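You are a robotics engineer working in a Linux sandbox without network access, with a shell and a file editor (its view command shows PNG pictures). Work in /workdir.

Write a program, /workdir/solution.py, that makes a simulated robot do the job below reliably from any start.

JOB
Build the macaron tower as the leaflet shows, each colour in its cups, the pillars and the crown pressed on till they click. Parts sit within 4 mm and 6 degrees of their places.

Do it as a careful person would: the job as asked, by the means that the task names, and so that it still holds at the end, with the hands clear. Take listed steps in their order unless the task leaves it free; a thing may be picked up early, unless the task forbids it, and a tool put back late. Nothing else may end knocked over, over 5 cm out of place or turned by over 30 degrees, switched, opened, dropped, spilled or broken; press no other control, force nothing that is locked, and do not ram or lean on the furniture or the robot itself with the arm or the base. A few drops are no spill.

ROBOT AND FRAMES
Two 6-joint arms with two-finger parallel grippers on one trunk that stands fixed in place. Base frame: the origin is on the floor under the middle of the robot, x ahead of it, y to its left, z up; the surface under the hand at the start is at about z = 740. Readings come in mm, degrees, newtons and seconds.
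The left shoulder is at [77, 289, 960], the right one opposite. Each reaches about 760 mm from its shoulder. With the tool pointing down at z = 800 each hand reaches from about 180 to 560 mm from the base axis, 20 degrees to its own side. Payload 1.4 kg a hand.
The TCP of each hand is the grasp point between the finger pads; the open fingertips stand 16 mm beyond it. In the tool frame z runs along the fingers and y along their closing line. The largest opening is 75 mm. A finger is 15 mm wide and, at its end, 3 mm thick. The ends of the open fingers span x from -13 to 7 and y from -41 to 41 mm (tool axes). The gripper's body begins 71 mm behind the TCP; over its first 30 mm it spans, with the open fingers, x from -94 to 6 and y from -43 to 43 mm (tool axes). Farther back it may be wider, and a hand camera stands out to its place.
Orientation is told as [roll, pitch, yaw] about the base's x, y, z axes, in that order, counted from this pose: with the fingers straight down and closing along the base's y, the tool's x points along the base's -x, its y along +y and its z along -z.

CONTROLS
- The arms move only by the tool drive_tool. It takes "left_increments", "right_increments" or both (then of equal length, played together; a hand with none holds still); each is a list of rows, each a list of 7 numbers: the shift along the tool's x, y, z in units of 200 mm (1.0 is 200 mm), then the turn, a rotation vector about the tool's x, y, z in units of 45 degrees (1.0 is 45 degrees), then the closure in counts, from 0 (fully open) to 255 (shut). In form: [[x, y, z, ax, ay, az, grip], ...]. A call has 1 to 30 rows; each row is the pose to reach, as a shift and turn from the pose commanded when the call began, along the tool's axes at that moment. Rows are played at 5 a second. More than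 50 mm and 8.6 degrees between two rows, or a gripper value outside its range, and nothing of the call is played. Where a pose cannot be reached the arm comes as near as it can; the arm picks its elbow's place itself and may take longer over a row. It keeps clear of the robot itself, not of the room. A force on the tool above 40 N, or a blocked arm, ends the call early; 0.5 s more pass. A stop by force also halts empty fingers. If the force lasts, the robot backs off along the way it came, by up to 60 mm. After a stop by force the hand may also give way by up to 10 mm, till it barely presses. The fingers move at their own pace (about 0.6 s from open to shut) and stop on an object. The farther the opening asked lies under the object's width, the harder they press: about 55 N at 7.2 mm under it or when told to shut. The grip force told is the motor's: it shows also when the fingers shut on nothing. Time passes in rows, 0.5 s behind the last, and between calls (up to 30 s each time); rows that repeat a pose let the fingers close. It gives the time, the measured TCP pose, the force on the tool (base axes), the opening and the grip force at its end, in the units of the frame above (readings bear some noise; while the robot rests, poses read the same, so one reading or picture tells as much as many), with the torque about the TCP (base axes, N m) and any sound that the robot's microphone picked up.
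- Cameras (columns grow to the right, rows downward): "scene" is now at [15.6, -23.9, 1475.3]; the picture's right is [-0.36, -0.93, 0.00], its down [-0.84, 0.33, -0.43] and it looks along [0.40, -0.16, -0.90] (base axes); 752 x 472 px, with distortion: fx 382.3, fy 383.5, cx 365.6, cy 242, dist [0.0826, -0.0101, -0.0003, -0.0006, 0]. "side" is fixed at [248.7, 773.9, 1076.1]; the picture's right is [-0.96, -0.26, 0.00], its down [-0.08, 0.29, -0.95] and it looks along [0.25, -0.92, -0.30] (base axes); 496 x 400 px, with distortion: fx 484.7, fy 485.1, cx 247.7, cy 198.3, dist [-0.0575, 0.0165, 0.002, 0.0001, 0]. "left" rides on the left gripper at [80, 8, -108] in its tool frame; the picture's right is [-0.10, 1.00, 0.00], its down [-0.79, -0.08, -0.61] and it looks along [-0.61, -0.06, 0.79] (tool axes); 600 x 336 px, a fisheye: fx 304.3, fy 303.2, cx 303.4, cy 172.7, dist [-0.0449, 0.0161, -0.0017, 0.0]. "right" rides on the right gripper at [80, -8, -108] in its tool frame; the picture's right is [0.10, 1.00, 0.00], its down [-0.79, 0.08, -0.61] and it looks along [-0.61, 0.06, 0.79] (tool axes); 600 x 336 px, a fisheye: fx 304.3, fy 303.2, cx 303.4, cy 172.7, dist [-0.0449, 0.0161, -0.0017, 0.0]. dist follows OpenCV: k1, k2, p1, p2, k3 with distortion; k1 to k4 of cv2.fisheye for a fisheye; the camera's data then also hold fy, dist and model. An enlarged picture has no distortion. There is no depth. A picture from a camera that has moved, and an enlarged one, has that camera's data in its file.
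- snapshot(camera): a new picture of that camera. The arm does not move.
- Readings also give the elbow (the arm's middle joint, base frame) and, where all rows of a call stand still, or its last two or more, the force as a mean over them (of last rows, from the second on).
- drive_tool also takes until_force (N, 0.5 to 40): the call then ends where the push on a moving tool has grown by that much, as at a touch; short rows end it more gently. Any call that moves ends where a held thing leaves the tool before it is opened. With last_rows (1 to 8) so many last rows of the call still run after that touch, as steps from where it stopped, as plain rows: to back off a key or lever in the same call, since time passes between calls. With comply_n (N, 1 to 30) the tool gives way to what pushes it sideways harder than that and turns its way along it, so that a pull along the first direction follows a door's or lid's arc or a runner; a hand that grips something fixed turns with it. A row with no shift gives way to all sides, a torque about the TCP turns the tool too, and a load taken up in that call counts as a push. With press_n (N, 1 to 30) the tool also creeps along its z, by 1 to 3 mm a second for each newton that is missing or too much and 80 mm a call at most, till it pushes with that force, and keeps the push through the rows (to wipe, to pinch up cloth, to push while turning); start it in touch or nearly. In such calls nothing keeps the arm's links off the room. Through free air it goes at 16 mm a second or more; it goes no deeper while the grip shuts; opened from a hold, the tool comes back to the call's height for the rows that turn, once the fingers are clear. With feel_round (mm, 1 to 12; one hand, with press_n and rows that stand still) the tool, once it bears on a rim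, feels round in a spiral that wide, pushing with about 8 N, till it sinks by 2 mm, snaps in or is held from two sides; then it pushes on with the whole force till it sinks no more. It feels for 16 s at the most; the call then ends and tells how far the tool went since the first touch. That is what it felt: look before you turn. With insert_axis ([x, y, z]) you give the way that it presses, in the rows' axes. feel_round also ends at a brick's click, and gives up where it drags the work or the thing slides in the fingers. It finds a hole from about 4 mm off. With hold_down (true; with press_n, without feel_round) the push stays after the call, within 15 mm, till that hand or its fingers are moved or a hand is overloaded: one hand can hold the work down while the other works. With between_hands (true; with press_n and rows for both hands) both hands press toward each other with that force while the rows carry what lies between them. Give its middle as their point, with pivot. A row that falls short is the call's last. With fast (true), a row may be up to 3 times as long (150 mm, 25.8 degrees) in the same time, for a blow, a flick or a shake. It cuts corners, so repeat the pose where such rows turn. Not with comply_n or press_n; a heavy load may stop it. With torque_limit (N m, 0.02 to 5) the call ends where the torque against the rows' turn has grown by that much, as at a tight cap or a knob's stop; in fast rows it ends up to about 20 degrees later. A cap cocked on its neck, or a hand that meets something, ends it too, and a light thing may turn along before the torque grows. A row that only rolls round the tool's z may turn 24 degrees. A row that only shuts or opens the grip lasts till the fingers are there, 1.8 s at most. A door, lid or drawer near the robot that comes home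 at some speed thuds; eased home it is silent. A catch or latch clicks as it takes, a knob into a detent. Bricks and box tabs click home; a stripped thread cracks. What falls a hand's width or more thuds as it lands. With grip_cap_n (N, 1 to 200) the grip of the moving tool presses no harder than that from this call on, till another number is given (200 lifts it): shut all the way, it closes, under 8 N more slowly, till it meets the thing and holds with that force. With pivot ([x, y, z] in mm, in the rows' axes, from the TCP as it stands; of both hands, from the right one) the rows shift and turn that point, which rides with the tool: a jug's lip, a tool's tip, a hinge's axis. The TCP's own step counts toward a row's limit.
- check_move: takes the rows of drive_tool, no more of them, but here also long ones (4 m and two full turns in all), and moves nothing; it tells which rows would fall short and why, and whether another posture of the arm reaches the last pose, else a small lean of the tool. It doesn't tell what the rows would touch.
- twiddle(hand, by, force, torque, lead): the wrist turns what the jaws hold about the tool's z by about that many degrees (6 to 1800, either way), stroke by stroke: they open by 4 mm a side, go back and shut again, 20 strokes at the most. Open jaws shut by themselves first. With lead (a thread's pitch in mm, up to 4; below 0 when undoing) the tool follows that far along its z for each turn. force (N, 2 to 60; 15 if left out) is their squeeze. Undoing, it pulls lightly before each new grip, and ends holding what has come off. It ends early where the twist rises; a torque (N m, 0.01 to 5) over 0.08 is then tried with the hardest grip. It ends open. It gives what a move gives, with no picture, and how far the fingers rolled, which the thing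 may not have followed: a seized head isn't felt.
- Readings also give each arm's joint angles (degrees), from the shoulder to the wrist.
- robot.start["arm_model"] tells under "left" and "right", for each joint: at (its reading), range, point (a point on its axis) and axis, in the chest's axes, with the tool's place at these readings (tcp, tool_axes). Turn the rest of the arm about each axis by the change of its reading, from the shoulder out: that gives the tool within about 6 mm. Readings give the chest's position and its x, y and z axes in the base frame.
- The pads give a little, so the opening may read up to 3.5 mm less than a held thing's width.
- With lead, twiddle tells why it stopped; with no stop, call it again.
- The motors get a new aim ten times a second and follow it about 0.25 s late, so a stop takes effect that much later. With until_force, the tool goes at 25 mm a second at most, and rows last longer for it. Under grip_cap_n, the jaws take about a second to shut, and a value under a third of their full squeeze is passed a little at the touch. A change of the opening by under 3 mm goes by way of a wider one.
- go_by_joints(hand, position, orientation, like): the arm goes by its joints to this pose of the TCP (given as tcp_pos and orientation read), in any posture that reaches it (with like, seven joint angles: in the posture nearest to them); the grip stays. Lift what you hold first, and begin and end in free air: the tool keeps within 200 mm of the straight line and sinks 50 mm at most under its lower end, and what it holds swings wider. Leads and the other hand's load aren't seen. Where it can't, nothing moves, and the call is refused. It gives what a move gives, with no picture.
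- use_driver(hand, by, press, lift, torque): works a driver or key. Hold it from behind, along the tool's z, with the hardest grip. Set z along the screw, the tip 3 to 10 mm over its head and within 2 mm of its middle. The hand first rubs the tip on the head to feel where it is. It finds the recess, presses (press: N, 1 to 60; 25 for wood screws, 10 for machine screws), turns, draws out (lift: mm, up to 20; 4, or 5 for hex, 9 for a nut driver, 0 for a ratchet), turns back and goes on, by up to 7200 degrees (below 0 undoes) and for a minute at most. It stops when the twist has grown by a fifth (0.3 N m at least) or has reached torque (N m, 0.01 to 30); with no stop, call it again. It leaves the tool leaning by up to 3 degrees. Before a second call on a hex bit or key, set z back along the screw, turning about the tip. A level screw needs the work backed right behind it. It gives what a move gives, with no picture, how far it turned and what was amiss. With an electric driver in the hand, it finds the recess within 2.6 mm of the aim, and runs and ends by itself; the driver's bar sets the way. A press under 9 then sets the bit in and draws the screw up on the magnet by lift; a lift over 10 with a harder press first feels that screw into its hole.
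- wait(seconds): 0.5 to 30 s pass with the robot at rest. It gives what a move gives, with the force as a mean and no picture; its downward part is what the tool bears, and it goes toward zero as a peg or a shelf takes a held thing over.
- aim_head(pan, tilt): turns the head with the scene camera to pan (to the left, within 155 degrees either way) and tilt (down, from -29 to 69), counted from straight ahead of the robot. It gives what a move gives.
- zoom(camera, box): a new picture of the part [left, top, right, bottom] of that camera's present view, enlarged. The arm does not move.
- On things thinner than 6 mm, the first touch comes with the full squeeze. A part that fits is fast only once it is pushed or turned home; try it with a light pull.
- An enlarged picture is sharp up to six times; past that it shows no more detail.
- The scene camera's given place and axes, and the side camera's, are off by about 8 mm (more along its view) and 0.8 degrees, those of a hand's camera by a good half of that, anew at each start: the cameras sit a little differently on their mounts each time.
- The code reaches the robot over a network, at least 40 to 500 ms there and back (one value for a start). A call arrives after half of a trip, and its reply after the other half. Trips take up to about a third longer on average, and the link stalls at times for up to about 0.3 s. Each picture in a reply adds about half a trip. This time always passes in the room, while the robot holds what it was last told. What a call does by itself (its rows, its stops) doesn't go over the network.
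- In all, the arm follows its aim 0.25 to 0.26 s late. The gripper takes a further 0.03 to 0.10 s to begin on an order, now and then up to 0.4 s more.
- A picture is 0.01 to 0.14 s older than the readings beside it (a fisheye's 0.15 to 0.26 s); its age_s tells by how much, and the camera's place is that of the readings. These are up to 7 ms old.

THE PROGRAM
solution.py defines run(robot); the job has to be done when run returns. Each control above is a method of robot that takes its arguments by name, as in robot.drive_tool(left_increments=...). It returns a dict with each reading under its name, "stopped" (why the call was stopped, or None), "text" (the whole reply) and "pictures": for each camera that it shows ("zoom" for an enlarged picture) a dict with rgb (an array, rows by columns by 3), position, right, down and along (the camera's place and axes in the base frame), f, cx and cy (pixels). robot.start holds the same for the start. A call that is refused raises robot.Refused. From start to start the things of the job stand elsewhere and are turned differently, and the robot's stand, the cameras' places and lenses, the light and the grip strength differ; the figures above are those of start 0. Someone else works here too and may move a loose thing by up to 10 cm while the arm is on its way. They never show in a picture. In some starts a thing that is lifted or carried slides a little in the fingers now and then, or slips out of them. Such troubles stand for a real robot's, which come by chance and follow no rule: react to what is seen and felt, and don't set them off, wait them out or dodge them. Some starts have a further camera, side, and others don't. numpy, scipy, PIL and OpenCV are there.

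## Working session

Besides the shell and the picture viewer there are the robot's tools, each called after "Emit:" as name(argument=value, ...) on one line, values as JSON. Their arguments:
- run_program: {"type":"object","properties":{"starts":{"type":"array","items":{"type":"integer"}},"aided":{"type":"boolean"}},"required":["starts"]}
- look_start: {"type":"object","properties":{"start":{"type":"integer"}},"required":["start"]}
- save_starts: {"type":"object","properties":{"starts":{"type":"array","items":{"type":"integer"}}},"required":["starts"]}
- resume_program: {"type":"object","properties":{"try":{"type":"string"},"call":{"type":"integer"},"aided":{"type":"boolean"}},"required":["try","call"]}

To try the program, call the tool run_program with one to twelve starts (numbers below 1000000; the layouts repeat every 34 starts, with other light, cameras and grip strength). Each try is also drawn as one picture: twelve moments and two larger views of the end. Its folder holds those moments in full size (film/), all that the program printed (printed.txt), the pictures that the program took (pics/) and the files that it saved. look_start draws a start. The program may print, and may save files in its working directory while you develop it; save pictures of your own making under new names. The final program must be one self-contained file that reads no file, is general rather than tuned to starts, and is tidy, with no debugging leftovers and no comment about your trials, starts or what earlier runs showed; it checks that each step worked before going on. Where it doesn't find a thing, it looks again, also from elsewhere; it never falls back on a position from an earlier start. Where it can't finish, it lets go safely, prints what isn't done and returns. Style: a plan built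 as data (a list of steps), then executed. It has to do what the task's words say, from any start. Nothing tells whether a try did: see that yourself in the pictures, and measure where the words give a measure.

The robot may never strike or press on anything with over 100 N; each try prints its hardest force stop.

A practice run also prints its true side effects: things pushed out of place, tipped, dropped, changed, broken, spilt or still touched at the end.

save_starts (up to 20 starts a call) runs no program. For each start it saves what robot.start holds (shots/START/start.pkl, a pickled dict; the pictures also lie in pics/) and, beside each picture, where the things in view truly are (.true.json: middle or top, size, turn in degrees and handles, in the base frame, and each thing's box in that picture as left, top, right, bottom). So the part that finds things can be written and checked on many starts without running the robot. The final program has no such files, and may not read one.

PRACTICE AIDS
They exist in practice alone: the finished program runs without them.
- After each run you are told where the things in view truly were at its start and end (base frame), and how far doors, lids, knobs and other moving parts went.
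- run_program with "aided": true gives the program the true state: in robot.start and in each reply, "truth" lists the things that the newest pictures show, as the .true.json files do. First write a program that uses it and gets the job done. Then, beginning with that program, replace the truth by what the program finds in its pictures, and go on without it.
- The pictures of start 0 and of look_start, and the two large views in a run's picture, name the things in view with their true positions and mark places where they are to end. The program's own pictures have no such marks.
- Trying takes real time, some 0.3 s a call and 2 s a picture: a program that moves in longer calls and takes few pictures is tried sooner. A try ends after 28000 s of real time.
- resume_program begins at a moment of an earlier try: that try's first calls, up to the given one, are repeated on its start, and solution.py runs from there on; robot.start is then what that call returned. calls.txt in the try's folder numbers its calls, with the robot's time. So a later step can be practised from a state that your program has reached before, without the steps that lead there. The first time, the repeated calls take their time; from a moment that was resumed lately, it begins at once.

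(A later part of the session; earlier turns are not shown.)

Emit:
run_program(starts=[5,23,29,4,7,8,9,10,13,14,15,17], aided=true)

```text
start 5: the program ran to its end; ended at 706 s after 315 calls; force stops 0; side effects: none; picture: runs/031_start5/film.png
truly, at the start (base frame, mm): tower base middle [421.0, -289.0, 762.0], turned -96.0 degrees; large tier middle [349.0, -557.0, 751.0], turned -73.0 degrees; small tier middle [581.0, -644.0, 751.0], turned 119.0 degrees; pink display macaron middle [231.0, 13.0, 753.0], turned 90.0 degrees; yellow display macaron middle [638.0, 200.0, 753.0], turned -32.0 degrees; pink display macaron middle [372.0, 64.0, 757.0], turned 145.0 degrees; yellow display macaron middle [345.0, -45.0, 757.0], turned -80.0 degrees; pink display macaron middle [574.0, 55.0, 757.0], turned -86.0 degrees; yellow display macaron middle [591.0, -29.0, 757.0], turned 107.0 degrees; green display macaron middle [557.0, 225.0, 753.0], turned 113.0 degrees; brown display macaron middle [495.0, -107.0, 753.0], turned -132.0 degrees; green display macaron middle [557.0, 114.0, 757.0], turned 82.0 degrees; brown display macaron middle [399.0, -130.0, 753.0], turned 98.0 degrees; purple display macaron middle [371.0, 218.0, 753.0], turned 52.0 degrees; purple display macaron middle [481.0, 112.0, 757.0], turned -8.0 degrees; purple display macaron middle [333.0, -114.0, 753.0], turned -81.0 degrees
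truly, at the end (base frame, mm): tower base middle [421.0, -289.0, 762.0], turned -96.0 degrees; large tier middle [349.0, -557.0, 751.0], turned -73.0 degrees; small tier middle [581.0, -644.0, 751.0], turned 119.0 degrees; pink display macaron middle [414.0, -356.0, 771.0], turned 86.0 degrees; yellow display macaron middle [668.0, 228.0, 753.0], turned -63.0 degrees; pink display macaron middle [483.0, -261.0, 771.0], turned 170.0 degrees; yellow display macaron middle [475.0, -329.0, 771.0], turned -100.0 degrees; pink display macaron middle [367.0, -248.0, 771.0], turned -102.0 degrees; yellow display macaron middle [428.0, -221.0, 771.0], turned 82.0 degrees; green display macaron middle [557.0, 225.0, 753.0], turned 113.0 degrees; brown display macaron middle [495.0, -107.0, 753.0], turned -132.0 degrees; green display macaron middle [555.0, 118.0, 757.0], turned 80.0 degrees; brown display macaron middle [399.0, -130.0, 753.0], turned 98.0 degrees; purple display macaron middle [371.0, 218.0, 753.0], turned 52.0 degrees; purple display macaron middle [481.0, 112.0, 757.0], turned -8.0 degrees; purple display macaron middle [333.0, -114.0, 753.0], turned -81.0 degrees
EXC Trouble('the fingers did not close on the yellow')
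calls 316 wall 1497 in robot 1246

start 23: the program ran to its end; ended at 324 s after 140 calls; force stops 0; side effects: none; picture: runs/031_start23/film.png
truly, at the start (base frame, mm): tower base middle [375.0, -214.0, 762.0], turned 172.0 degrees; large tier middle [401.0, -583.0, 751.0], turned -91.0 degrees; small tier middle [587.0, -649.0, 751.0], turned -173.0 degrees; pink display macaron middle [547.0, -131.0, 753.0], turned -134.0 degrees; yellow display macaron middle [484.0, 134.0, 757.0], turned -169.0 degrees; pink display macaron middle [593.0, 211.0, 753.0], turned 48.0 degrees; yellow display macaron middle [355.0, 60.0, 757.0], turned -153.0 degrees; pink display macaron middle [734.0, -33.0, 753.0], turned -38.0 degrees; yellow display macaron middle [734.0, 116.0, 753.0], turned -123.0 degrees; green display macaron middle [634.0, 63.0, 757.0], turned 16.0 degrees; brown display macaron middle [550.0, 124.0, 757.0], turned -18.0 degrees; green display macaron middle [634.0, 133.0, 757.0], turned -95.0 degrees; brown display macaron middle [310.0, 202.0, 753.0], turned 14.0 degrees; purple display macaron middle [400.0, 200.0, 753.0], turned -96.0 degrees; purple display macaron middle [503.0, -38.0, 757.0], turned -33.0 degrees; purple display macaron middle [534.0, -237.0, 753.0], turned -14.0 degrees
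truly, at the end (base frame, mm): tower base middle [375.0, -214.0, 762.0], turned 172.0 degrees; large tier middle [401.0, -583.0, 751.0], turned -91.0 degrees; small tier middle [587.0, -649.0, 751.0], turned -173.0 degrees; pink display macaron middle [401.0, -277.0, 771.0], turned 112.0 degrees; yellow display macaron middle [350.0, -152.0, 771.0], turned 152.0 degrees; pink display macaron middle [417.0, -162.0, 771.0], turned 8.0 degrees; yellow display macaron middle [442.0, -223.0, 771.0], turned 162.0 degrees; pink display macaron middle [734.0, -16.0, 753.0], turned -36.0 degrees; yellow display macaron middle [734.0, 116.0, 753.0], turned -123.0 degrees; green display macaron middle [634.0, 63.0, 757.0], turned 16.0 degrees; brown display macaron middle [550.0, 124.0, 757.0], turned -18.0 degrees; green display macaron middle [634.0, 133.0, 757.0], turned -95.0 degrees; brown display macaron middle [310.0, 202.0, 753.0], turned 14.0 degrees; purple display macaron middle [400.0, 200.0, 753.0], turned -96.0 degrees; purple display macaron middle [503.0, -38.0, 757.0], turned -33.0 degrees; purple display macaron middle [534.0, -237.0, 753.0], turned -14.0 degrees
EXC Trouble('the pink is out of reach')
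calls 141 wall 979 in robot 669

start 29: the program ran to its end; ended at 2212 s after 1030 calls; force stops 0; side effects: tw mac30 is still touched; picture: runs/031_start29/film.png
truly, at the start (base frame, mm): tower base middle [521.0, -111.0, 762.0], turned -90.0 degrees; large tier middle [444.0, -404.0, 751.0], turned -84.0 degrees; small tier middle [673.0, -507.0, 751.0], turned 144.0 degrees; pink display macaron middle [368.0, 363.0, 753.0], turned 81.0 degrees; yellow display macaron middle [371.0, -206.0, 753.0], turned -85.0 degrees; pink display macaron middle [552.0, 27.0, 753.0], turned 85.0 degrees; yellow display macaron middle [493.0, 348.0, 753.0], turned 35.0 degrees; pink display macaron middle [775.0, 287.0, 753.0], turned 139.0 degrees; yellow display macaron middle [648.0, 179.0, 757.0], turned 60.0 degrees; green display macaron middle [781.0, 139.0, 753.0], turned -77.0 degrees; brown display macaron middle [380.0, -10.0, 753.0], turned -80.0 degrees; green display macaron middle [392.0, 196.0, 757.0], turned -34.0 degrees; brown display macaron middle [572.0, 159.0, 757.0], turned -14.0 degrees; purple display macaron middle [474.0, 32.0, 753.0], turned -112.0 degrees; purple display macaron middle [663.0, 284.0, 757.0], turned -157.0 degrees; purple display macaron middle [466.0, 177.0, 757.0], turned 70.0 degrees
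truly, at the end (base frame, mm): tower base middle [521.0, -111.0, 762.0], turned -90.0 degrees; large tier middle [521.0, -111.0, 833.0], turned 92.0 degrees; small tier middle [522.0, -110.0, 891.0], turned 150.0 degrees; pink display macaron middle [581.0, -77.0, 771.0], turned 13.0 degrees; yellow display macaron middle [580.0, -145.0, 771.0], turned -86.0 degrees; pink display macaron middle [521.0, -179.0, 771.0], turned 69.0 degrees; yellow display macaron middle [462.0, -145.0, 771.0], turned -50.0 degrees; pink display macaron middle [463.0, -77.0, 771.0], turned 82.0 degrees; yellow display macaron middle [522.0, -43.0, 771.0], turned 29.0 degrees; green display macaron middle [483.0, -75.0, 840.0], turned -22.0 degrees; brown display macaron middle [557.0, -73.0, 840.0], turned -96.0 degrees; green display macaron middle [559.0, -146.0, 840.0], turned -67.0 degrees; brown display macaron middle [486.0, -149.0, 840.0], turned 30.0 degrees; purple display macaron middle [543.0, -148.0, 898.0], turned -143.0 degrees; purple display macaron middle [479.0, -111.0, 898.0], turned 143.0 degrees; purple display macaron middle [543.0, -73.0, 898.0], turned -19.0 degrees
EXC Trouble('the tower does not show where it was')
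calls 1031 wall 4097 in robot 3762

start 4: the program ran to its end; ended at 1164 s after 591 calls; force stops 0; side effects: none; picture: runs/031_start4/film.png
truly, at the start (base frame, mm): tower base middle [466.0, -200.0, 762.0], turned -96.0 degrees; large tier middle [387.0, -632.0, 751.0], turned -101.0 degrees; small tier middle [645.0, -597.0, 751.0], turned -105.0 degrees; pink display macaron middle [351.0, 162.0, 757.0], turned -90.0 degrees; yellow display macaron middle [356.0, 84.0, 757.0], turned -165.0 degrees; pink display macaron middle [589.0, 164.0, 757.0], turned -93.0 degrees; yellow display macaron middle [305.0, 259.0, 753.0], turned 121.0 degrees; pink display macaron middle [527.0, -48.0, 753.0], turned -156.0 degrees; yellow display macaron middle [626.0, 28.0, 757.0], turned 32.0 degrees; green display macaron middle [723.0, 71.0, 753.0], turned 137.0 degrees; brown display macaron middle [538.0, 277.0, 753.0], turned 49.0 degrees; green display macaron middle [648.0, 259.0, 753.0], turned 34.0 degrees; brown display macaron middle [457.0, 235.0, 753.0], turned -101.0 degrees; purple display macaron middle [557.0, 48.0, 757.0], turned 18.0 degrees; purple display macaron middle [302.0, -75.0, 753.0], turned 103.0 degrees; purple display macaron middle [397.0, -46.0, 753.0], turned 118.0 degrees
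truly, at the end (base frame, mm): tower base middle [466.0, -200.0, 762.0], turned -96.0 degrees; large tier middle [466.0, -200.0, 833.0], turned -6.0 degrees; small tier middle [466.0, -200.0, 891.0], turned -95.0 degrees; pink display macaron middle [528.0, -171.0, 771.0], turned -110.0 degrees; yellow display macaron middle [521.0, -239.0, 771.0], turned 146.0 degrees; pink display macaron middle [410.0, -161.0, 771.0], turned -80.0 degrees; yellow display macaron middle [473.0, -133.0, 771.0], turned 116.0 degrees; pink display macaron middle [460.0, -268.0, 771.0], turned -177.0 degrees; yellow display macaron middle [404.0, -228.0, 771.0], turned 11.0 degrees; green display macaron middle [433.0, -160.0, 840.0], turned 106.0 degrees; brown display macaron middle [426.0, -233.0, 840.0], turned -45.0 degrees; green display macaron middle [499.0, -240.0, 840.0], turned -177.0 degrees; brown display macaron middle [506.0, -167.0, 840.0], turned -89.0 degrees; purple display macaron middle [423.0, -196.0, 898.0], turned -30.0 degrees; purple display macaron middle [491.0, -165.0, 898.0], turned 85.0 degrees; purple display macaron middle [484.0, -239.0, 898.0], turned 55.0 degrees
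calls 592 wall 2260 in robot 2038

start 7: the program ran to its end; ended at 872 s after 420 calls; force stops 0; side effects: none; picture: runs/031_start7/film.png
truly, at the start (base frame, mm): tower base middle [336.0, -244.0, 762.0], turned -177.0 degrees; large tier middle [302.0, -580.0, 751.0], turned -87.0 degrees; small tier middle [554.0, -654.0, 751.0], turned -130.0 degrees; pink display macaron middle [263.0, 42.0, 757.0], turned -147.0 degrees; yellow display macaron middle [205.0, -97.0, 753.0], turned 137.0 degrees; pink display macaron middle [525.0, -19.0, 757.0], turned 51.0 degrees; yellow display macaron middle [298.0, -25.0, 757.0], turned 75.0 degrees; pink display macaron middle [465.0, 96.0, 757.0], turned -124.0 degrees; yellow display macaron middle [447.0, 199.0, 753.0], turned -71.0 degrees; green display macaron middle [311.0, 116.0, 757.0], turned -172.0 degrees; brown display macaron middle [429.0, -101.0, 753.0], turned 98.0 degrees; green display macaron middle [352.0, 233.0, 753.0], turned 179.0 degrees; brown display macaron middle [376.0, 61.0, 757.0], turned 171.0 degrees; purple display macaron middle [276.0, -97.0, 753.0], turned -70.0 degrees; purple display macaron middle [622.0, 66.0, 753.0], turned 44.0 degrees; purple display macaron middle [364.0, -6.0, 757.0], turned 144.0 degrees
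truly, at the end (base frame, mm): tower base middle [336.0, -244.0, 762.0], turned -177.0 degrees; large tier middle [336.0, -243.0, 833.0], turned -27.0 degrees; small tier middle [336.0, -244.0, 891.0], turned -118.0 degrees; pink display macaron middle [305.0, -304.0, 771.0], turned 156.0 degrees; yellow display macaron middle [373.0, -301.0, 771.0], turned -175.0 degrees; pink display macaron middle [405.0, -242.0, 772.0], turned 114.0 degrees; yellow display macaron middle [367.0, -183.0, 771.0], turned 18.0 degrees; pink display macaron middle [300.0, -186.0, 771.0], turned -121.0 degrees; yellow display macaron middle [269.0, -247.0, 771.0], turned -126.0 degrees; green display macaron middle [352.0, -293.0, 840.0], turned 72.0 degrees; brown display macaron middle [385.0, -228.0, 840.0], turned 43.0 degrees; green display macaron middle [320.0, -194.0, 840.0], turned 137.0 degrees; brown display macaron middle [287.0, -259.0, 840.0], turned 99.0 degrees; purple display macaron middle [338.0, -287.0, 898.0], turned -171.0 degrees; purple display macaron middle [298.0, -224.0, 898.0], turned -57.0 degrees; purple display macaron middle [372.0, -221.0, 898.0], turned 115.0 degrees
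calls 421 wall 1964 in robot 1763

start 8: the program ran to its end; ended at 1057 s after 529 calls; force stops 0; side effects: none; picture: runs/031_start8/film.png
truly, at the start (base frame, mm): tower base middle [421.0, -312.0, 762.0], turned -86.0 degrees; large tier middle [320.0, -712.0, 751.0], turned 117.0 degrees; small tier middle [631.0, -673.0, 751.0], turned 3.0 degrees; pink display macaron middle [337.0, 73.0, 757.0], turned -40.0 degrees; yellow display macaron middle [287.0, -66.0, 757.0], turned -75.0 degrees; pink display macaron middle [461.0, -164.0, 753.0], turned -96.0 degrees; yellow display macaron middle [269.0, -213.0, 753.0], turned -22.0 degrees; pink display macaron middle [653.0, -57.0, 753.0], turned 96.0 degrees; yellow display macaron middle [692.0, 50.0, 753.0], turned 87.0 degrees; green display macaron middle [563.0, -17.0, 757.0], turned -152.0 degrees; brown display macaron middle [490.0, -78.0, 757.0], turned -156.0 degrees; green display macaron middle [613.0, 154.0, 753.0], turned -179.0 degrees; brown display macaron middle [437.0, 15.0, 757.0], turned -126.0 degrees; purple display macaron middle [512.0, 185.0, 753.0], turned -50.0 degrees; purple display macaron middle [332.0, -138.0, 755.0], turned -34.0 degrees; purple display macaron middle [360.0, -47.0, 757.0], turned -151.0 degrees
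truly, at the end (base frame, mm): tower base middle [421.0, -312.0, 762.0], turned -86.0 degrees; large tier middle [422.0, -312.0, 833.0], turned 94.0 degrees; small tier middle [421.0, -312.0, 891.0], turned 33.0 degrees; pink display macaron middle [478.0, -274.0, 771.0], turned -124.0 degrees; yellow display macaron middle [416.0, -245.0, 771.0], turned -71.0 degrees; pink display macaron middle [426.0, -380.0, 771.0], turned -117.0 degrees; yellow display macaron middle [483.0, -341.0, 771.0], turned -121.0 degrees; pink display macaron middle [360.0, -283.0, 771.0], turned 55.0 degrees; yellow display macaron middle [365.0, -350.0, 771.0], turned 14.0 degrees; green display macaron middle [461.0, -347.0, 840.0], turned 169.0 degrees; brown display macaron middle [456.0, -273.0, 840.0], turned 133.0 degrees; green display macaron middle [382.0, -278.0, 840.0], turned 70.0 degrees; brown display macaron middle [387.0, -351.0, 840.0], turned -91.0 degrees; purple display macaron middle [378.0, -315.0, 898.0], turned -120.0 degrees; purple display macaron middle [445.0, -348.0, 898.0], turned -120.0 degrees; purple display macaron middle [440.0, -274.0, 898.0], turned -176.0 degrees
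calls 530 wall 2191 in robot 1969

start 9: the program ran to its end; ended at 1064 s after 535 calls; force stops 0; side effects: none; picture: runs/031_start9/film.png
truly, at the start (base frame, mm): tower base middle [368.0, -188.0, 762.0], turned -17.0 degrees; large tier middle [335.0, -550.0, 751.0], turned -89.0 degrees; small tier middle [590.0, -634.0, 751.0], turned -115.0 degrees; pink display macaron middle [285.0, 162.0, 757.0], turned -92.0 degrees; yellow display macaron middle [430.0, 90.0, 757.0], turned -67.0 degrees; pink display macaron middle [678.0, -4.0, 753.0], turned 73.0 degrees; yellow display macaron middle [471.0, 10.0, 757.0], turned 44.0 degrees; pink display macaron middle [492.0, 278.0, 753.0], turned -134.0 degrees; yellow display macaron middle [549.0, 60.0, 757.0], turned -122.0 degrees; green display macaron middle [349.0, 92.0, 757.0], turned -92.0 degrees; brown display macaron middle [396.0, 1.0, 758.0], turned 163.0 degrees; green display macaron middle [696.0, 109.0, 753.0], turned -10.0 degrees; brown display macaron middle [419.0, 157.0, 757.0], turned -92.0 degrees; purple display macaron middle [284.0, 82.0, 757.0], turned -66.0 degrees; purple display macaron middle [409.0, 275.0, 753.0], turned 38.0 degrees; purple display macaron middle [303.0, 273.0, 753.0], turned -100.0 degrees
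truly, at the end (base frame, mm): tower base middle [368.0, -188.0, 762.0], turned -17.0 degrees; large tier middle [368.0, -188.0, 833.0], turned -77.0 degrees; small tier middle [368.0, -189.0, 891.0], turned -77.0 degrees; pink display macaron middle [382.0, -255.0, 771.0], turned -140.0 degrees; yellow display macaron middle [353.0, -122.0, 771.0], turned -81.0 degrees; pink display macaron middle [303.0, -168.0, 771.0], turned 98.0 degrees; yellow display macaron middle [433.0, -209.0, 771.0], turned -19.0 degrees; pink display macaron middle [418.0, -142.0, 771.0], turned 179.0 degrees; yellow display macaron middle [318.0, -234.0, 771.0], turned -140.0 degrees; green display macaron middle [412.0, -216.0, 840.0], turned -63.0 degrees; brown display macaron middle [395.0, -144.0, 840.0], turned -177.0 degrees; green display macaron middle [324.0, -161.0, 840.0], turned -118.0 degrees; brown display macaron middle [340.0, -232.0, 840.0], turned -119.0 degrees; purple display macaron middle [397.0, -220.0, 898.0], turned -114.0 degrees; purple display macaron middle [380.0, -148.0, 898.0], turned -20.0 degrees; purple display macaron middle [326.0, -199.0, 898.0], turned -166.0 degrees
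calls 536 wall 2173 in robot 1959

start 10: the program ran to its end; ended at 674 s after 357 calls; force stops 0; side effects: none; picture: runs/031_start10/film.png
truly, at the start (base frame, mm): tower base middle [359.0, -194.0, 762.0], turned -84.0 degrees; large tier middle [280.0, -551.0, 751.0], turned -16.0 degrees; small tier middle [584.0, -620.0, 751.0], turned 72.0 degrees; pink display macaron middle [265.0, 228.0, 755.0], turned -20.0 degrees; yellow display macaron middle [485.0, 97.0, 757.0], turned -179.0 degrees; pink display macaron middle [402.0, 239.0, 753.0], turned 175.0 degrees; yellow display macaron middle [328.0, 101.0, 757.0], turned -145.0 degrees; pink display macaron middle [393.0, 94.0, 757.0], turned 89.0 degrees; yellow display macaron middle [637.0, 12.0, 753.0], turned 108.0 degrees; green display macaron middle [197.0, -42.0, 753.0], turned -177.0 degrees; brown display macaron middle [264.0, -44.0, 753.0], turned 9.0 degrees; green display macaron middle [359.0, 178.0, 757.0], turned -4.0 degrees; brown display macaron middle [517.0, 34.0, 757.0], turned -166.0 degrees; purple display macaron middle [254.0, 128.0, 757.0], turned 111.0 degrees; purple display macaron middle [202.0, -189.0, 753.0], turned 144.0 degrees; purple display macaron middle [432.0, 33.0, 757.0], turned 41.0 degrees
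truly, at the end (base frame, mm): tower base middle [359.0, -194.0, 762.0], turned -84.0 degrees; large tier middle [359.0, -193.0, 833.0], turned 95.0 degrees; small tier middle [359.0, -194.0, 891.0], turned 155.0 degrees; pink display macaron middle [296.0, -166.0, 771.0], turned -103.0 degrees; yellow display macaron middle [422.0, -222.0, 771.0], turned 146.0 degrees; pink display macaron middle [415.0, -155.0, 771.0], turned 164.0 degrees; yellow display macaron middle [352.0, -127.0, 771.0], turned 136.0 degrees; pink display macaron middle [365.0, -261.0, 771.0], turned 156.0 degrees; yellow display macaron middle [304.0, -233.0, 771.0], turned 54.0 degrees; green display macaron middle [399.0, -227.0, 840.0], turned -158.0 degrees; brown display macaron middle [392.0, -154.0, 840.0], turned -30.0 degrees; green display macaron middle [319.0, -160.0, 840.0], turned -73.0 degrees; brown display macaron middle [326.0, -234.0, 840.0], turned 170.0 degrees; purple display macaron middle [377.0, -155.0, 898.0], turned 102.0 degrees; purple display macaron middle [202.0, -189.0, 753.0], turned 144.0 degrees; purple display macaron middle [383.0, -229.0, 899.0], turned 92.0 degrees
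EXC Trouble('the purple is out of reach')
calls 358 wall 1629 in robot 1421

start 13: the program ran to its end; ended at 900 s after 445 calls; force stops 0; side effects: none; picture: runs/031_start13/film.png
truly, at the start (base frame, mm): tower base middle [364.0, -217.0, 762.0], turned -85.0 degrees; large tier middle [279.0, -509.0, 751.0], turned -80.0 degrees; small tier middle [559.0, -609.0, 751.0], turned 35.0 degrees; pink display macaron middle [251.0, 162.0, 757.0], turned -90.0 degrees; yellow display macaron middle [257.0, 66.0, 757.0], turned -65.0 degrees; pink display macaron middle [360.0, 246.0, 753.0], turned -154.0 degrees; yellow display macaron middle [247.0, -38.0, 755.0], turned 104.0 degrees; pink display macaron middle [473.0, 254.0, 753.0], turned -99.0 degrees; yellow display macaron middle [477.0, 72.0, 757.0], turned -82.0 degrees; green display macaron middle [192.0, -262.0, 753.0], turned 13.0 degrees; brown display macaron middle [391.0, 125.0, 757.0], turned 132.0 degrees; green display macaron middle [227.0, 275.0, 753.0], turned -125.0 degrees; brown display macaron middle [604.0, 39.0, 753.0], turned -63.0 degrees; purple display macaron middle [448.0, -45.0, 753.0], turned 49.0 degrees; purple display macaron middle [368.0, -67.0, 753.0], turned -161.0 degrees; purple display macaron middle [624.0, 141.0, 753.0], turned -18.0 degrees
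truly, at the end (base frame, mm): tower base middle [364.0, -217.0, 762.0], turned -85.0 degrees; large tier middle [364.0, -217.0, 833.0], turned 3.0 degrees; small tier middle [364.0, -217.0, 891.0], turned 35.0 degrees; pink display macaron middle [370.0, -285.0, 771.0], turned -39.0 degrees; yellow display macaron middle [358.0, -150.0, 771.0], turned -90.0 degrees; pink display macaron middle [420.0, -179.0, 771.0], turned 152.0 degrees; yellow display macaron middle [426.0, -246.0, 771.0], turned 32.0 degrees; pink display macaron middle [303.0, -188.0, 771.0], turned -155.0 degrees; yellow display macaron middle [309.0, -256.0, 771.0], turned -92.0 degrees; green display macaron middle [402.0, -252.0, 840.0], turned -11.0 degrees; brown display macaron middle [329.0, -256.0, 840.0], turned 93.0 degrees; green display macaron middle [326.0, -182.0, 840.0], turned 167.0 degrees; brown display macaron middle [399.0, -179.0, 840.0], turned -91.0 degrees; purple display macaron middle [382.0, -179.0, 898.0], turned 55.0 degrees; purple display macaron middle [389.0, -253.0, 898.0], turned 101.0 degrees; purple display macaron middle [322.0, -221.0, 898.0], turned -88.0 degrees
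calls 446 wall 1957 in robot 1727

start 14: the program ran to its end; ended at 290 s after 112 calls; force stops 0; side effects: none; picture: runs/031_start14/film.png
truly, at the start (base frame, mm): tower base middle [317.0, -274.0, 762.0], turned -92.0 degrees; large tier middle [225.0, -527.0, 751.0], turned -80.0 degrees; small tier middle [434.0, -693.0, 751.0], turned 167.0 degrees; pink display macaron middle [197.0, 207.0, 753.0], turned 173.0 degrees; yellow display macaron middle [210.0, -17.0, 757.0], turned 89.0 degrees; pink display macaron middle [265.0, 227.0, 753.0], turned 30.0 degrees; yellow display macaron middle [388.0, -115.0, 753.0], turned 116.0 degrees; pink display macaron middle [535.0, 115.0, 755.0], turned -102.0 degrees; yellow display macaron middle [548.0, 210.0, 753.0], turned -1.0 degrees; green display macaron middle [311.0, 66.0, 757.0], turned -162.0 degrees; brown display macaron middle [493.0, 51.0, 757.0], turned 172.0 degrees; green display macaron middle [401.0, 218.0, 753.0], turned 24.0 degrees; brown display macaron middle [232.0, -124.0, 753.0], turned 83.0 degrees; purple display macaron middle [383.0, -1.0, 757.0], turned -65.0 degrees; purple display macaron middle [290.0, -28.0, 757.0], turned 52.0 degrees; purple display macaron middle [308.0, -122.0, 753.0], turned -43.0 degrees
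truly, at the end (base frame, mm): tower base middle [317.0, -274.0, 762.0], turned -92.0 degrees; large tier middle [225.0, -527.0, 751.0], turned -80.0 degrees; small tier middle [434.0, -693.0, 751.0], turned 167.0 degrees; pink display macaron middle [197.0, 207.0, 753.0], turned 173.0 degrees; yellow display macaron middle [210.0, -17.0, 757.0], turned 89.0 degrees; pink display macaron middle [316.0, -342.0, 771.0], turned -77.0 degrees; yellow display macaron middle [375.0, -310.0, 771.0], turned 113.0 degrees; pink display macaron middle [535.0, 115.0, 755.0], turned -102.0 degrees; yellow display macaron middle [548.0, 210.0, 753.0], turned -1.0 degrees; green display macaron middle [311.0, 66.0, 757.0], turned -162.0 degrees; brown display macaron middle [493.0, 51.0, 757.0], turned 172.0 degrees; green display macaron middle [401.0, 218.0, 753.0], turned 24.0 degrees; brown display macaron middle [232.0, -124.0, 753.0], turned 83.0 degrees; purple display macaron middle [383.0, -1.0, 757.0], turned -65.0 degrees; purple display macaron middle [290.0, -28.0, 757.0], turned 52.0 degrees; purple display macaron middle [308.0, -122.0, 753.0], turned -43.0 degrees
EXC Trouble('the right hand was stopped: a row fell short')
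calls 113 wall 744 in robot 560

start 15: the program ran to its end; ended at 1044 s after 524 calls; force stops 0; side effects: none; picture: runs/031_start15/film.png
truly, at the start (base frame, mm): tower base middle [360.0, -205.0, 762.0], turned -90.0 degrees; large tier middle [297.0, -581.0, 751.0], turned 90.0 degrees; small tier middle [539.0, -582.0, 751.0], turned -114.0 degrees; pink display macaron middle [195.0, -53.0, 753.0], turned -147.0 degrees; yellow display macaron middle [373.0, -38.0, 755.0], turned -55.0 degrees; pink display macaron middle [453.0, -57.0, 753.0], turned 104.0 degrees; yellow display macaron middle [534.0, 10.0, 757.0], turned 79.0 degrees; pink display macaron middle [422.0, 254.0, 753.0], turned -13.0 degrees; yellow display macaron middle [617.0, 246.0, 753.0], turned 0.0 degrees; green display macaron middle [445.0, 8.0, 757.0], turned 126.0 degrees; brown display macaron middle [345.0, 265.0, 753.0], turned 160.0 degrees; green display macaron middle [303.0, 33.0, 757.0], turned -106.0 degrees; brown display macaron middle [530.0, 81.0, 757.0], turned -78.0 degrees; purple display macaron middle [456.0, 102.0, 757.0], turned 78.0 degrees; purple display macaron middle [265.0, -62.0, 753.0], turned 42.0 degrees; purple display macaron middle [401.0, 171.0, 757.0], turned -140.0 degrees
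truly, at the end (base frame, mm): tower base middle [360.0, -205.0, 762.0], turned -90.0 degrees; large tier middle [360.0, -205.0, 833.0], turned 90.0 degrees; small tier middle [360.0, -205.0, 891.0], turned -92.0 degrees; pink display macaron middle [419.0, -171.0, 771.0], turned -119.0 degrees; yellow display macaron middle [419.0, -239.0, 771.0], turned -116.0 degrees; pink display macaron middle [360.0, -273.0, 771.0], turned 44.0 degrees; yellow display macaron middle [360.0, -137.0, 771.0], turned 95.0 degrees; pink display macaron middle [301.0, -171.0, 771.0], turned -178.0 degrees; yellow display macaron middle [301.0, -239.0, 771.0], turned -29.0 degrees; green display macaron middle [397.0, -242.0, 840.0], turned 125.0 degrees; brown display macaron middle [323.0, -242.0, 840.0], turned 100.0 degrees; green display macaron middle [324.0, -168.0, 840.0], turned -92.0 degrees; brown display macaron middle [397.0, -169.0, 840.0], turned -94.0 degrees; purple display macaron middle [382.0, -168.0, 898.0], turned 52.0 degrees; purple display macaron middle [380.0, -243.0, 898.0], turned -35.0 degrees; purple display macaron middle [317.0, -204.0, 898.0], turned 176.0 degrees
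calls 525 wall 2260 in robot 2045

start 17: the program ran to its end; ended at 1480 s after 739 calls; force stops 0; side effects: none; picture: runs/031_start17/film.png
truly, at the start (base frame, mm): tower base middle [460.0, -255.0, 762.0], turned -90.0 degrees; large tier middle [448.0, -611.0, 751.0], turned -87.0 degrees; small tier middle [666.0, -650.0, 751.0], turned -118.0 degrees; pink display macaron middle [513.0, 109.0, 757.0], turned 161.0 degrees; yellow display macaron middle [456.0, 207.0, 753.0], turned -8.0 degrees; pink display macaron middle [489.0, 4.0, 757.0], turned -42.0 degrees; yellow display macaron middle [339.0, 135.0, 757.0], turned 124.0 degrees; pink display macaron middle [721.0, -47.0, 753.0], turned -49.0 degrees; yellow display macaron middle [718.0, 143.0, 753.0], turned 83.0 degrees; green display macaron middle [379.0, -35.0, 757.0], turned 149.0 degrees; brown display macaron middle [391.0, 203.0, 753.0], turned 92.0 degrees; green display macaron middle [532.0, 236.0, 753.0], turned -107.0 degrees; brown display macaron middle [305.0, 238.0, 753.0], turned -98.0 degrees; purple display macaron middle [610.0, -34.0, 757.0], turned -75.0 degrees; purple display macaron middle [637.0, 110.0, 757.0], turned -9.0 degrees; purple display macaron middle [313.0, -126.0, 753.0], turned 111.0 degrees
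truly, at the end (base frame, mm): tower base middle [460.0, -255.0, 762.0], turned -90.0 degrees; large tier middle [448.0, -611.0, 751.0], turned -87.0 degrees; small tier middle [666.0, -650.0, 751.0], turned -118.0 degrees; pink display macaron middle [520.0, -222.0, 771.0], turned 44.0 degrees; yellow display macaron middle [459.0, -188.0, 771.0], turned -100.0 degrees; pink display macaron middle [460.0, -323.0, 771.0], turned 31.0 degrees; yellow display macaron middle [518.0, -291.0, 772.0], turned 116.0 degrees; pink display macaron middle [413.0, -5.0, 764.0], turned -127.0 degrees; yellow display macaron middle [718.0, 143.0, 753.0], turned 83.0 degrees; green display macaron middle [378.0, -36.0, 757.0], turned 150.0 degrees; brown display macaron middle [391.0, 203.0, 753.0], turned 92.0 degrees; green display macaron middle [532.0, 236.0, 753.0], turned -107.0 degrees; brown display macaron middle [305.0, 238.0, 753.0], turned -98.0 degrees; purple display macaron middle [609.0, -34.0, 757.0], turned -75.0 degrees; purple display macaron middle [635.0, 111.0, 757.0], turned -8.0 degrees; purple display macaron middle [313.0, -126.0, 753.0], turned 111.0 degrees
EXC Trouble('the pink is not where it was')
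calls 740 wall 2501 in robot 2260
```

```bash
cd /workdir && wc -l src/*.py && ls runs | tail -30 && cat build.sh && cat dev/full.py | head -80
```

```text
   91 src/10_head.py
  181 src/20_geom.py
  329 src/30_view.py
  369 src/40_room.py
  293 src/50_hand.py
  166 src/60_survey.py
  215 src/70_grasp.py
  360 src/80_build.py
 2004 total
027_start29
028_start29
029_start11
029_start12
029_start16
029_start21
029_start23
029_start24
029_start27
029_start29
030_start11
030_start12
030_start21
030_start23
030_start29
030_start3
030_start5
030_start6
031_start10
031_start13
031_start14
031_start15
031_start17
031_start23
031_start29
031_start4
031_start5
031_start7
031_start8
031_start9
#!/bin/sh
# usage: build.sh [dev/tail.py]
cd /workdir
if [ -n "$1" ]; then cat src/*.py dev/wrap.py "$1" > solution.py; else cat src/*.py > solution.py; fi
python3 -m py_compile solution.py && wc -l solution.py
REPLAY, UPTO, STATE, LAST = None, 10**9, None, 99
exec(open('/workdir/dev/cfg.py').read())
def pz(p): return None if p is None else (p.p.copy(), p.R.copy())
def zp(t): return None if t is None else Pose(*t)
def dump_state(b):
    r=b.room; ix=lambda t: None if t is None or t not in r.things else r.things.index(t)
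    return dict(things=[(t.name,pz(t.pose),ix(t.host)) for t in r.things], furn=[pz(r.tray),pz(r.leaflet),pz(r.table)], half=r.table_half, top=r.unexplored_top,
        hands={h.name:dict(errors=h.errors,mount=pz(h.mount),cast=h.cast,grip=h.grip,load=ix(h.load),hold=pz(h.hold),aim=h.aim,slack=h.slack,snags=[pz(x) for x in h.snags]) for h in b.hands}, readings={k:v for k,v in b.hands[0].readings.items() if k.startswith(('left_','right_'))})
def load_state(b,s):
    r=b.room; r.things=[Thing(n,zp(p)) for n,p,_ in s['things']]
    for t,(_,_,h) in zip(r.things,s['things']): t.host=None if h is None else r.things[h]
    r.tray,r.leaflet,r.table=map(zp,s['furn']); r.table_half=s['half']; r.unexplored_top=s['top']
    for h in b.hands:
        d=s['hands'][h.name]; h.errors,h.mount,h.cast,h.grip,h.hold,h.aim,h.slack=d['errors'],zp(d['mount']),d['cast'],d['grip'],zp(d['hold']),d['aim'],d['slack']
        h.snags=[zp(x) for x in d.get('snags',[])]; h.load=None if d['load'] is None else r.things[d['load']]
STATES={}; CUR=[]; VIEWS={}; BUILDER=None
def trace(owner,name,before=None,after=None):
    f=owner[name] if isinstance(owner,dict) else getattr(owner,name)
    def g(*a,**k):
        c=before(*a,**k) if before else None
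        try: r=f(*a,**k)
        except Trouble as e:
            if not getattr(e,'told',0): note('  !! TROUBLE in',name,':',e); e.told=1
            raise
        if after: after(r,c,*a,**k)
        return r
    owner.__setitem__(name,g) if isinstance(owner,dict) else setattr(owner,name,g)
def leanof(w): return round(float(np.degrees(np.arccos(-w.grasp.R[2,2]))))
def step_begin(b,step,*a):
    if CUR==[step]: return
    CUR[:]=[step]
    STATES[len(REC.log)-1]=dict(dump_state(b),step=PLAN.index(step)); pickle.dump(STATES,open('states.pkl','wb')); note('STEP',PLAN.index(step),step,'t',max(e['r'].get('t') or 0 for e in REC.log[-5:]))
    if PLAN.index(step)>=LAST: raise StopIteration('missing %s'%dict(missing(b.room)))
trace(Builder,'take',lambda b,t,w: note(' take',t.name,t.pose.p,w.hand.name,'lean',leanof(w),'cost %.1f'%w.cost,'->',w.goal.p),lambda r,c,b,t,w: note('  held w',w.hand.opening,'off',(w.grasp@w.hand.hold).p))
trace(Builder,'locate',lambda b,h,t,f:t.pose,lambda v,c,b,h,t,f: note('  located',t.name,c.change_to(t.pose)[[0,1,2,5]]))
trace(globals(),'sight_tower',lambda r,v,*a:r.deck.pose,lambda ok,c,r,v,*a: note('  tower',r.deck.name,c.change_to(r.deck.pose)[[0,1,2,5]],'z0 %.1f'%(r.one('base').pose.p[2]-TABLE),'twist %.1f'%wrap(r.deck.pose.yaw-r.one('base').pose.yaw),'' if ok else 'NOT SEEN'))
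trace(globals(),'review',lambda r,v:{t:t.pose.p for t in r.things},lambda _,c,r,v:[note('  MOVED',t.name,c[t],t.pose.p) for t in c if flat_distance(c[t],t.pose.p)>6])
trace(Builder,'drag',lambda b,t,w: note(' DRAG',t.name,t.pose.p,w.hand.name,'lean',leanof(w),'cost %.1f'%w.cost,'->',w.goal.p),lambda r,c,b,t,w: note('  dragged to',t.pose.p))
trace(Builder,'attempt',step_begin);trace(Builder,'free_hands');trace(Builder,'search',lambda b,n:any(missing(b.room)[x] for x in n) and note(' SEARCH',n))
trace(Hand,'set_opening',lambda h,*a,**k:h.pose,lambda r,c,h,o,**k: note('  jaw',o,c.change_to(h.pose)[:3]))
trace(Hand,'glide',None,lambda r,c,h,g,*a,**k: note('  touch',g.change_to(h.pose),'F',h.reading('contact_force')) if k.get('touching') else 0)
trace(Builder,'sight_load',lambda b,v: v.hand.hold,lambda r,c,b,v: note('  load',c.change_to(v.hand.hold)))
trace(Hand,'settle',lambda *a:len(REC.log),lambda r,c,h,g,*a,**k: note('  settled',len(REC.log)-c,g.change_to(h.pose)[:3]))
def after_look(v,c,h,*a,**k): VIEWS[len(REC.log)-1]=dump_state(BUILDER); pickle.dump(VIEWS,open('views.pkl','wb'))
trace(Hand,'look',None,after_look)
def after_call(r,c,h,control,**k):
    extra=[l for l in r.get('text','').split('\n') if l and not l.startswith(('t:','left_','right_','chest','head','left j','right j'))]
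    if control=='drive_tool' and (extra or 'press_n' in k): note('  >>',{a:b for a,b in k.items() if 'incre' not in a and a!='insert_axis'},*extra,'at',h.pose.p,'F',h.reading('contact_force'))
trace(Hand,'call',None,after_call);trace(Hand,'push',lambda h,*a:len(REC.log),lambda r,c,h,g,*a:note('  PUSHED',len(REC.log)-c))
def after_sight(f,c,r,v,t,sp,*a):
    if CUR and sp[0]==3: note('  VERDICT',t.name,place_for(CUR[0],r).change_to(f.pose)[:3],'%.2f %d'%(f.share,f.count))
trace(globals(),'sight',None,after_sight)
trace(Builder,'untwist',lambda b,m:abs(b.room.twist)>m and note(' UNTWIST',b.room.twist));trace(Builder,'find_tower',lambda b,h:note(' FIND TOWER'))
exec(open('/workdir/dev/more.py').read())
def main(robot):
    global BUILDER, survey, PLAN_TODO
    b=BUILDER=Builder(robot)
    if STATE:
        s=pickle.load(open(f'/workdir/runs/{STATE[0]}/states.pkl','rb'))[STATE[1]]; load_state(b,s)
        for step in PLAN[:s['step']]: b.done[step]=min((t for t in b.room.things if t.name==step[1] and t.built),key=lambda t:np.linalg.norm(t.pose.p-place_for(step,b.room).p))
        if len(STATE)>2: del PLAN[s['step']+STATE[2]:]
        b.carry_out()
    else: b.build()
    b.withdraw(); note('FINISHED')
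    return b
run = wrapped(main, REPLAY, UPTO)
```

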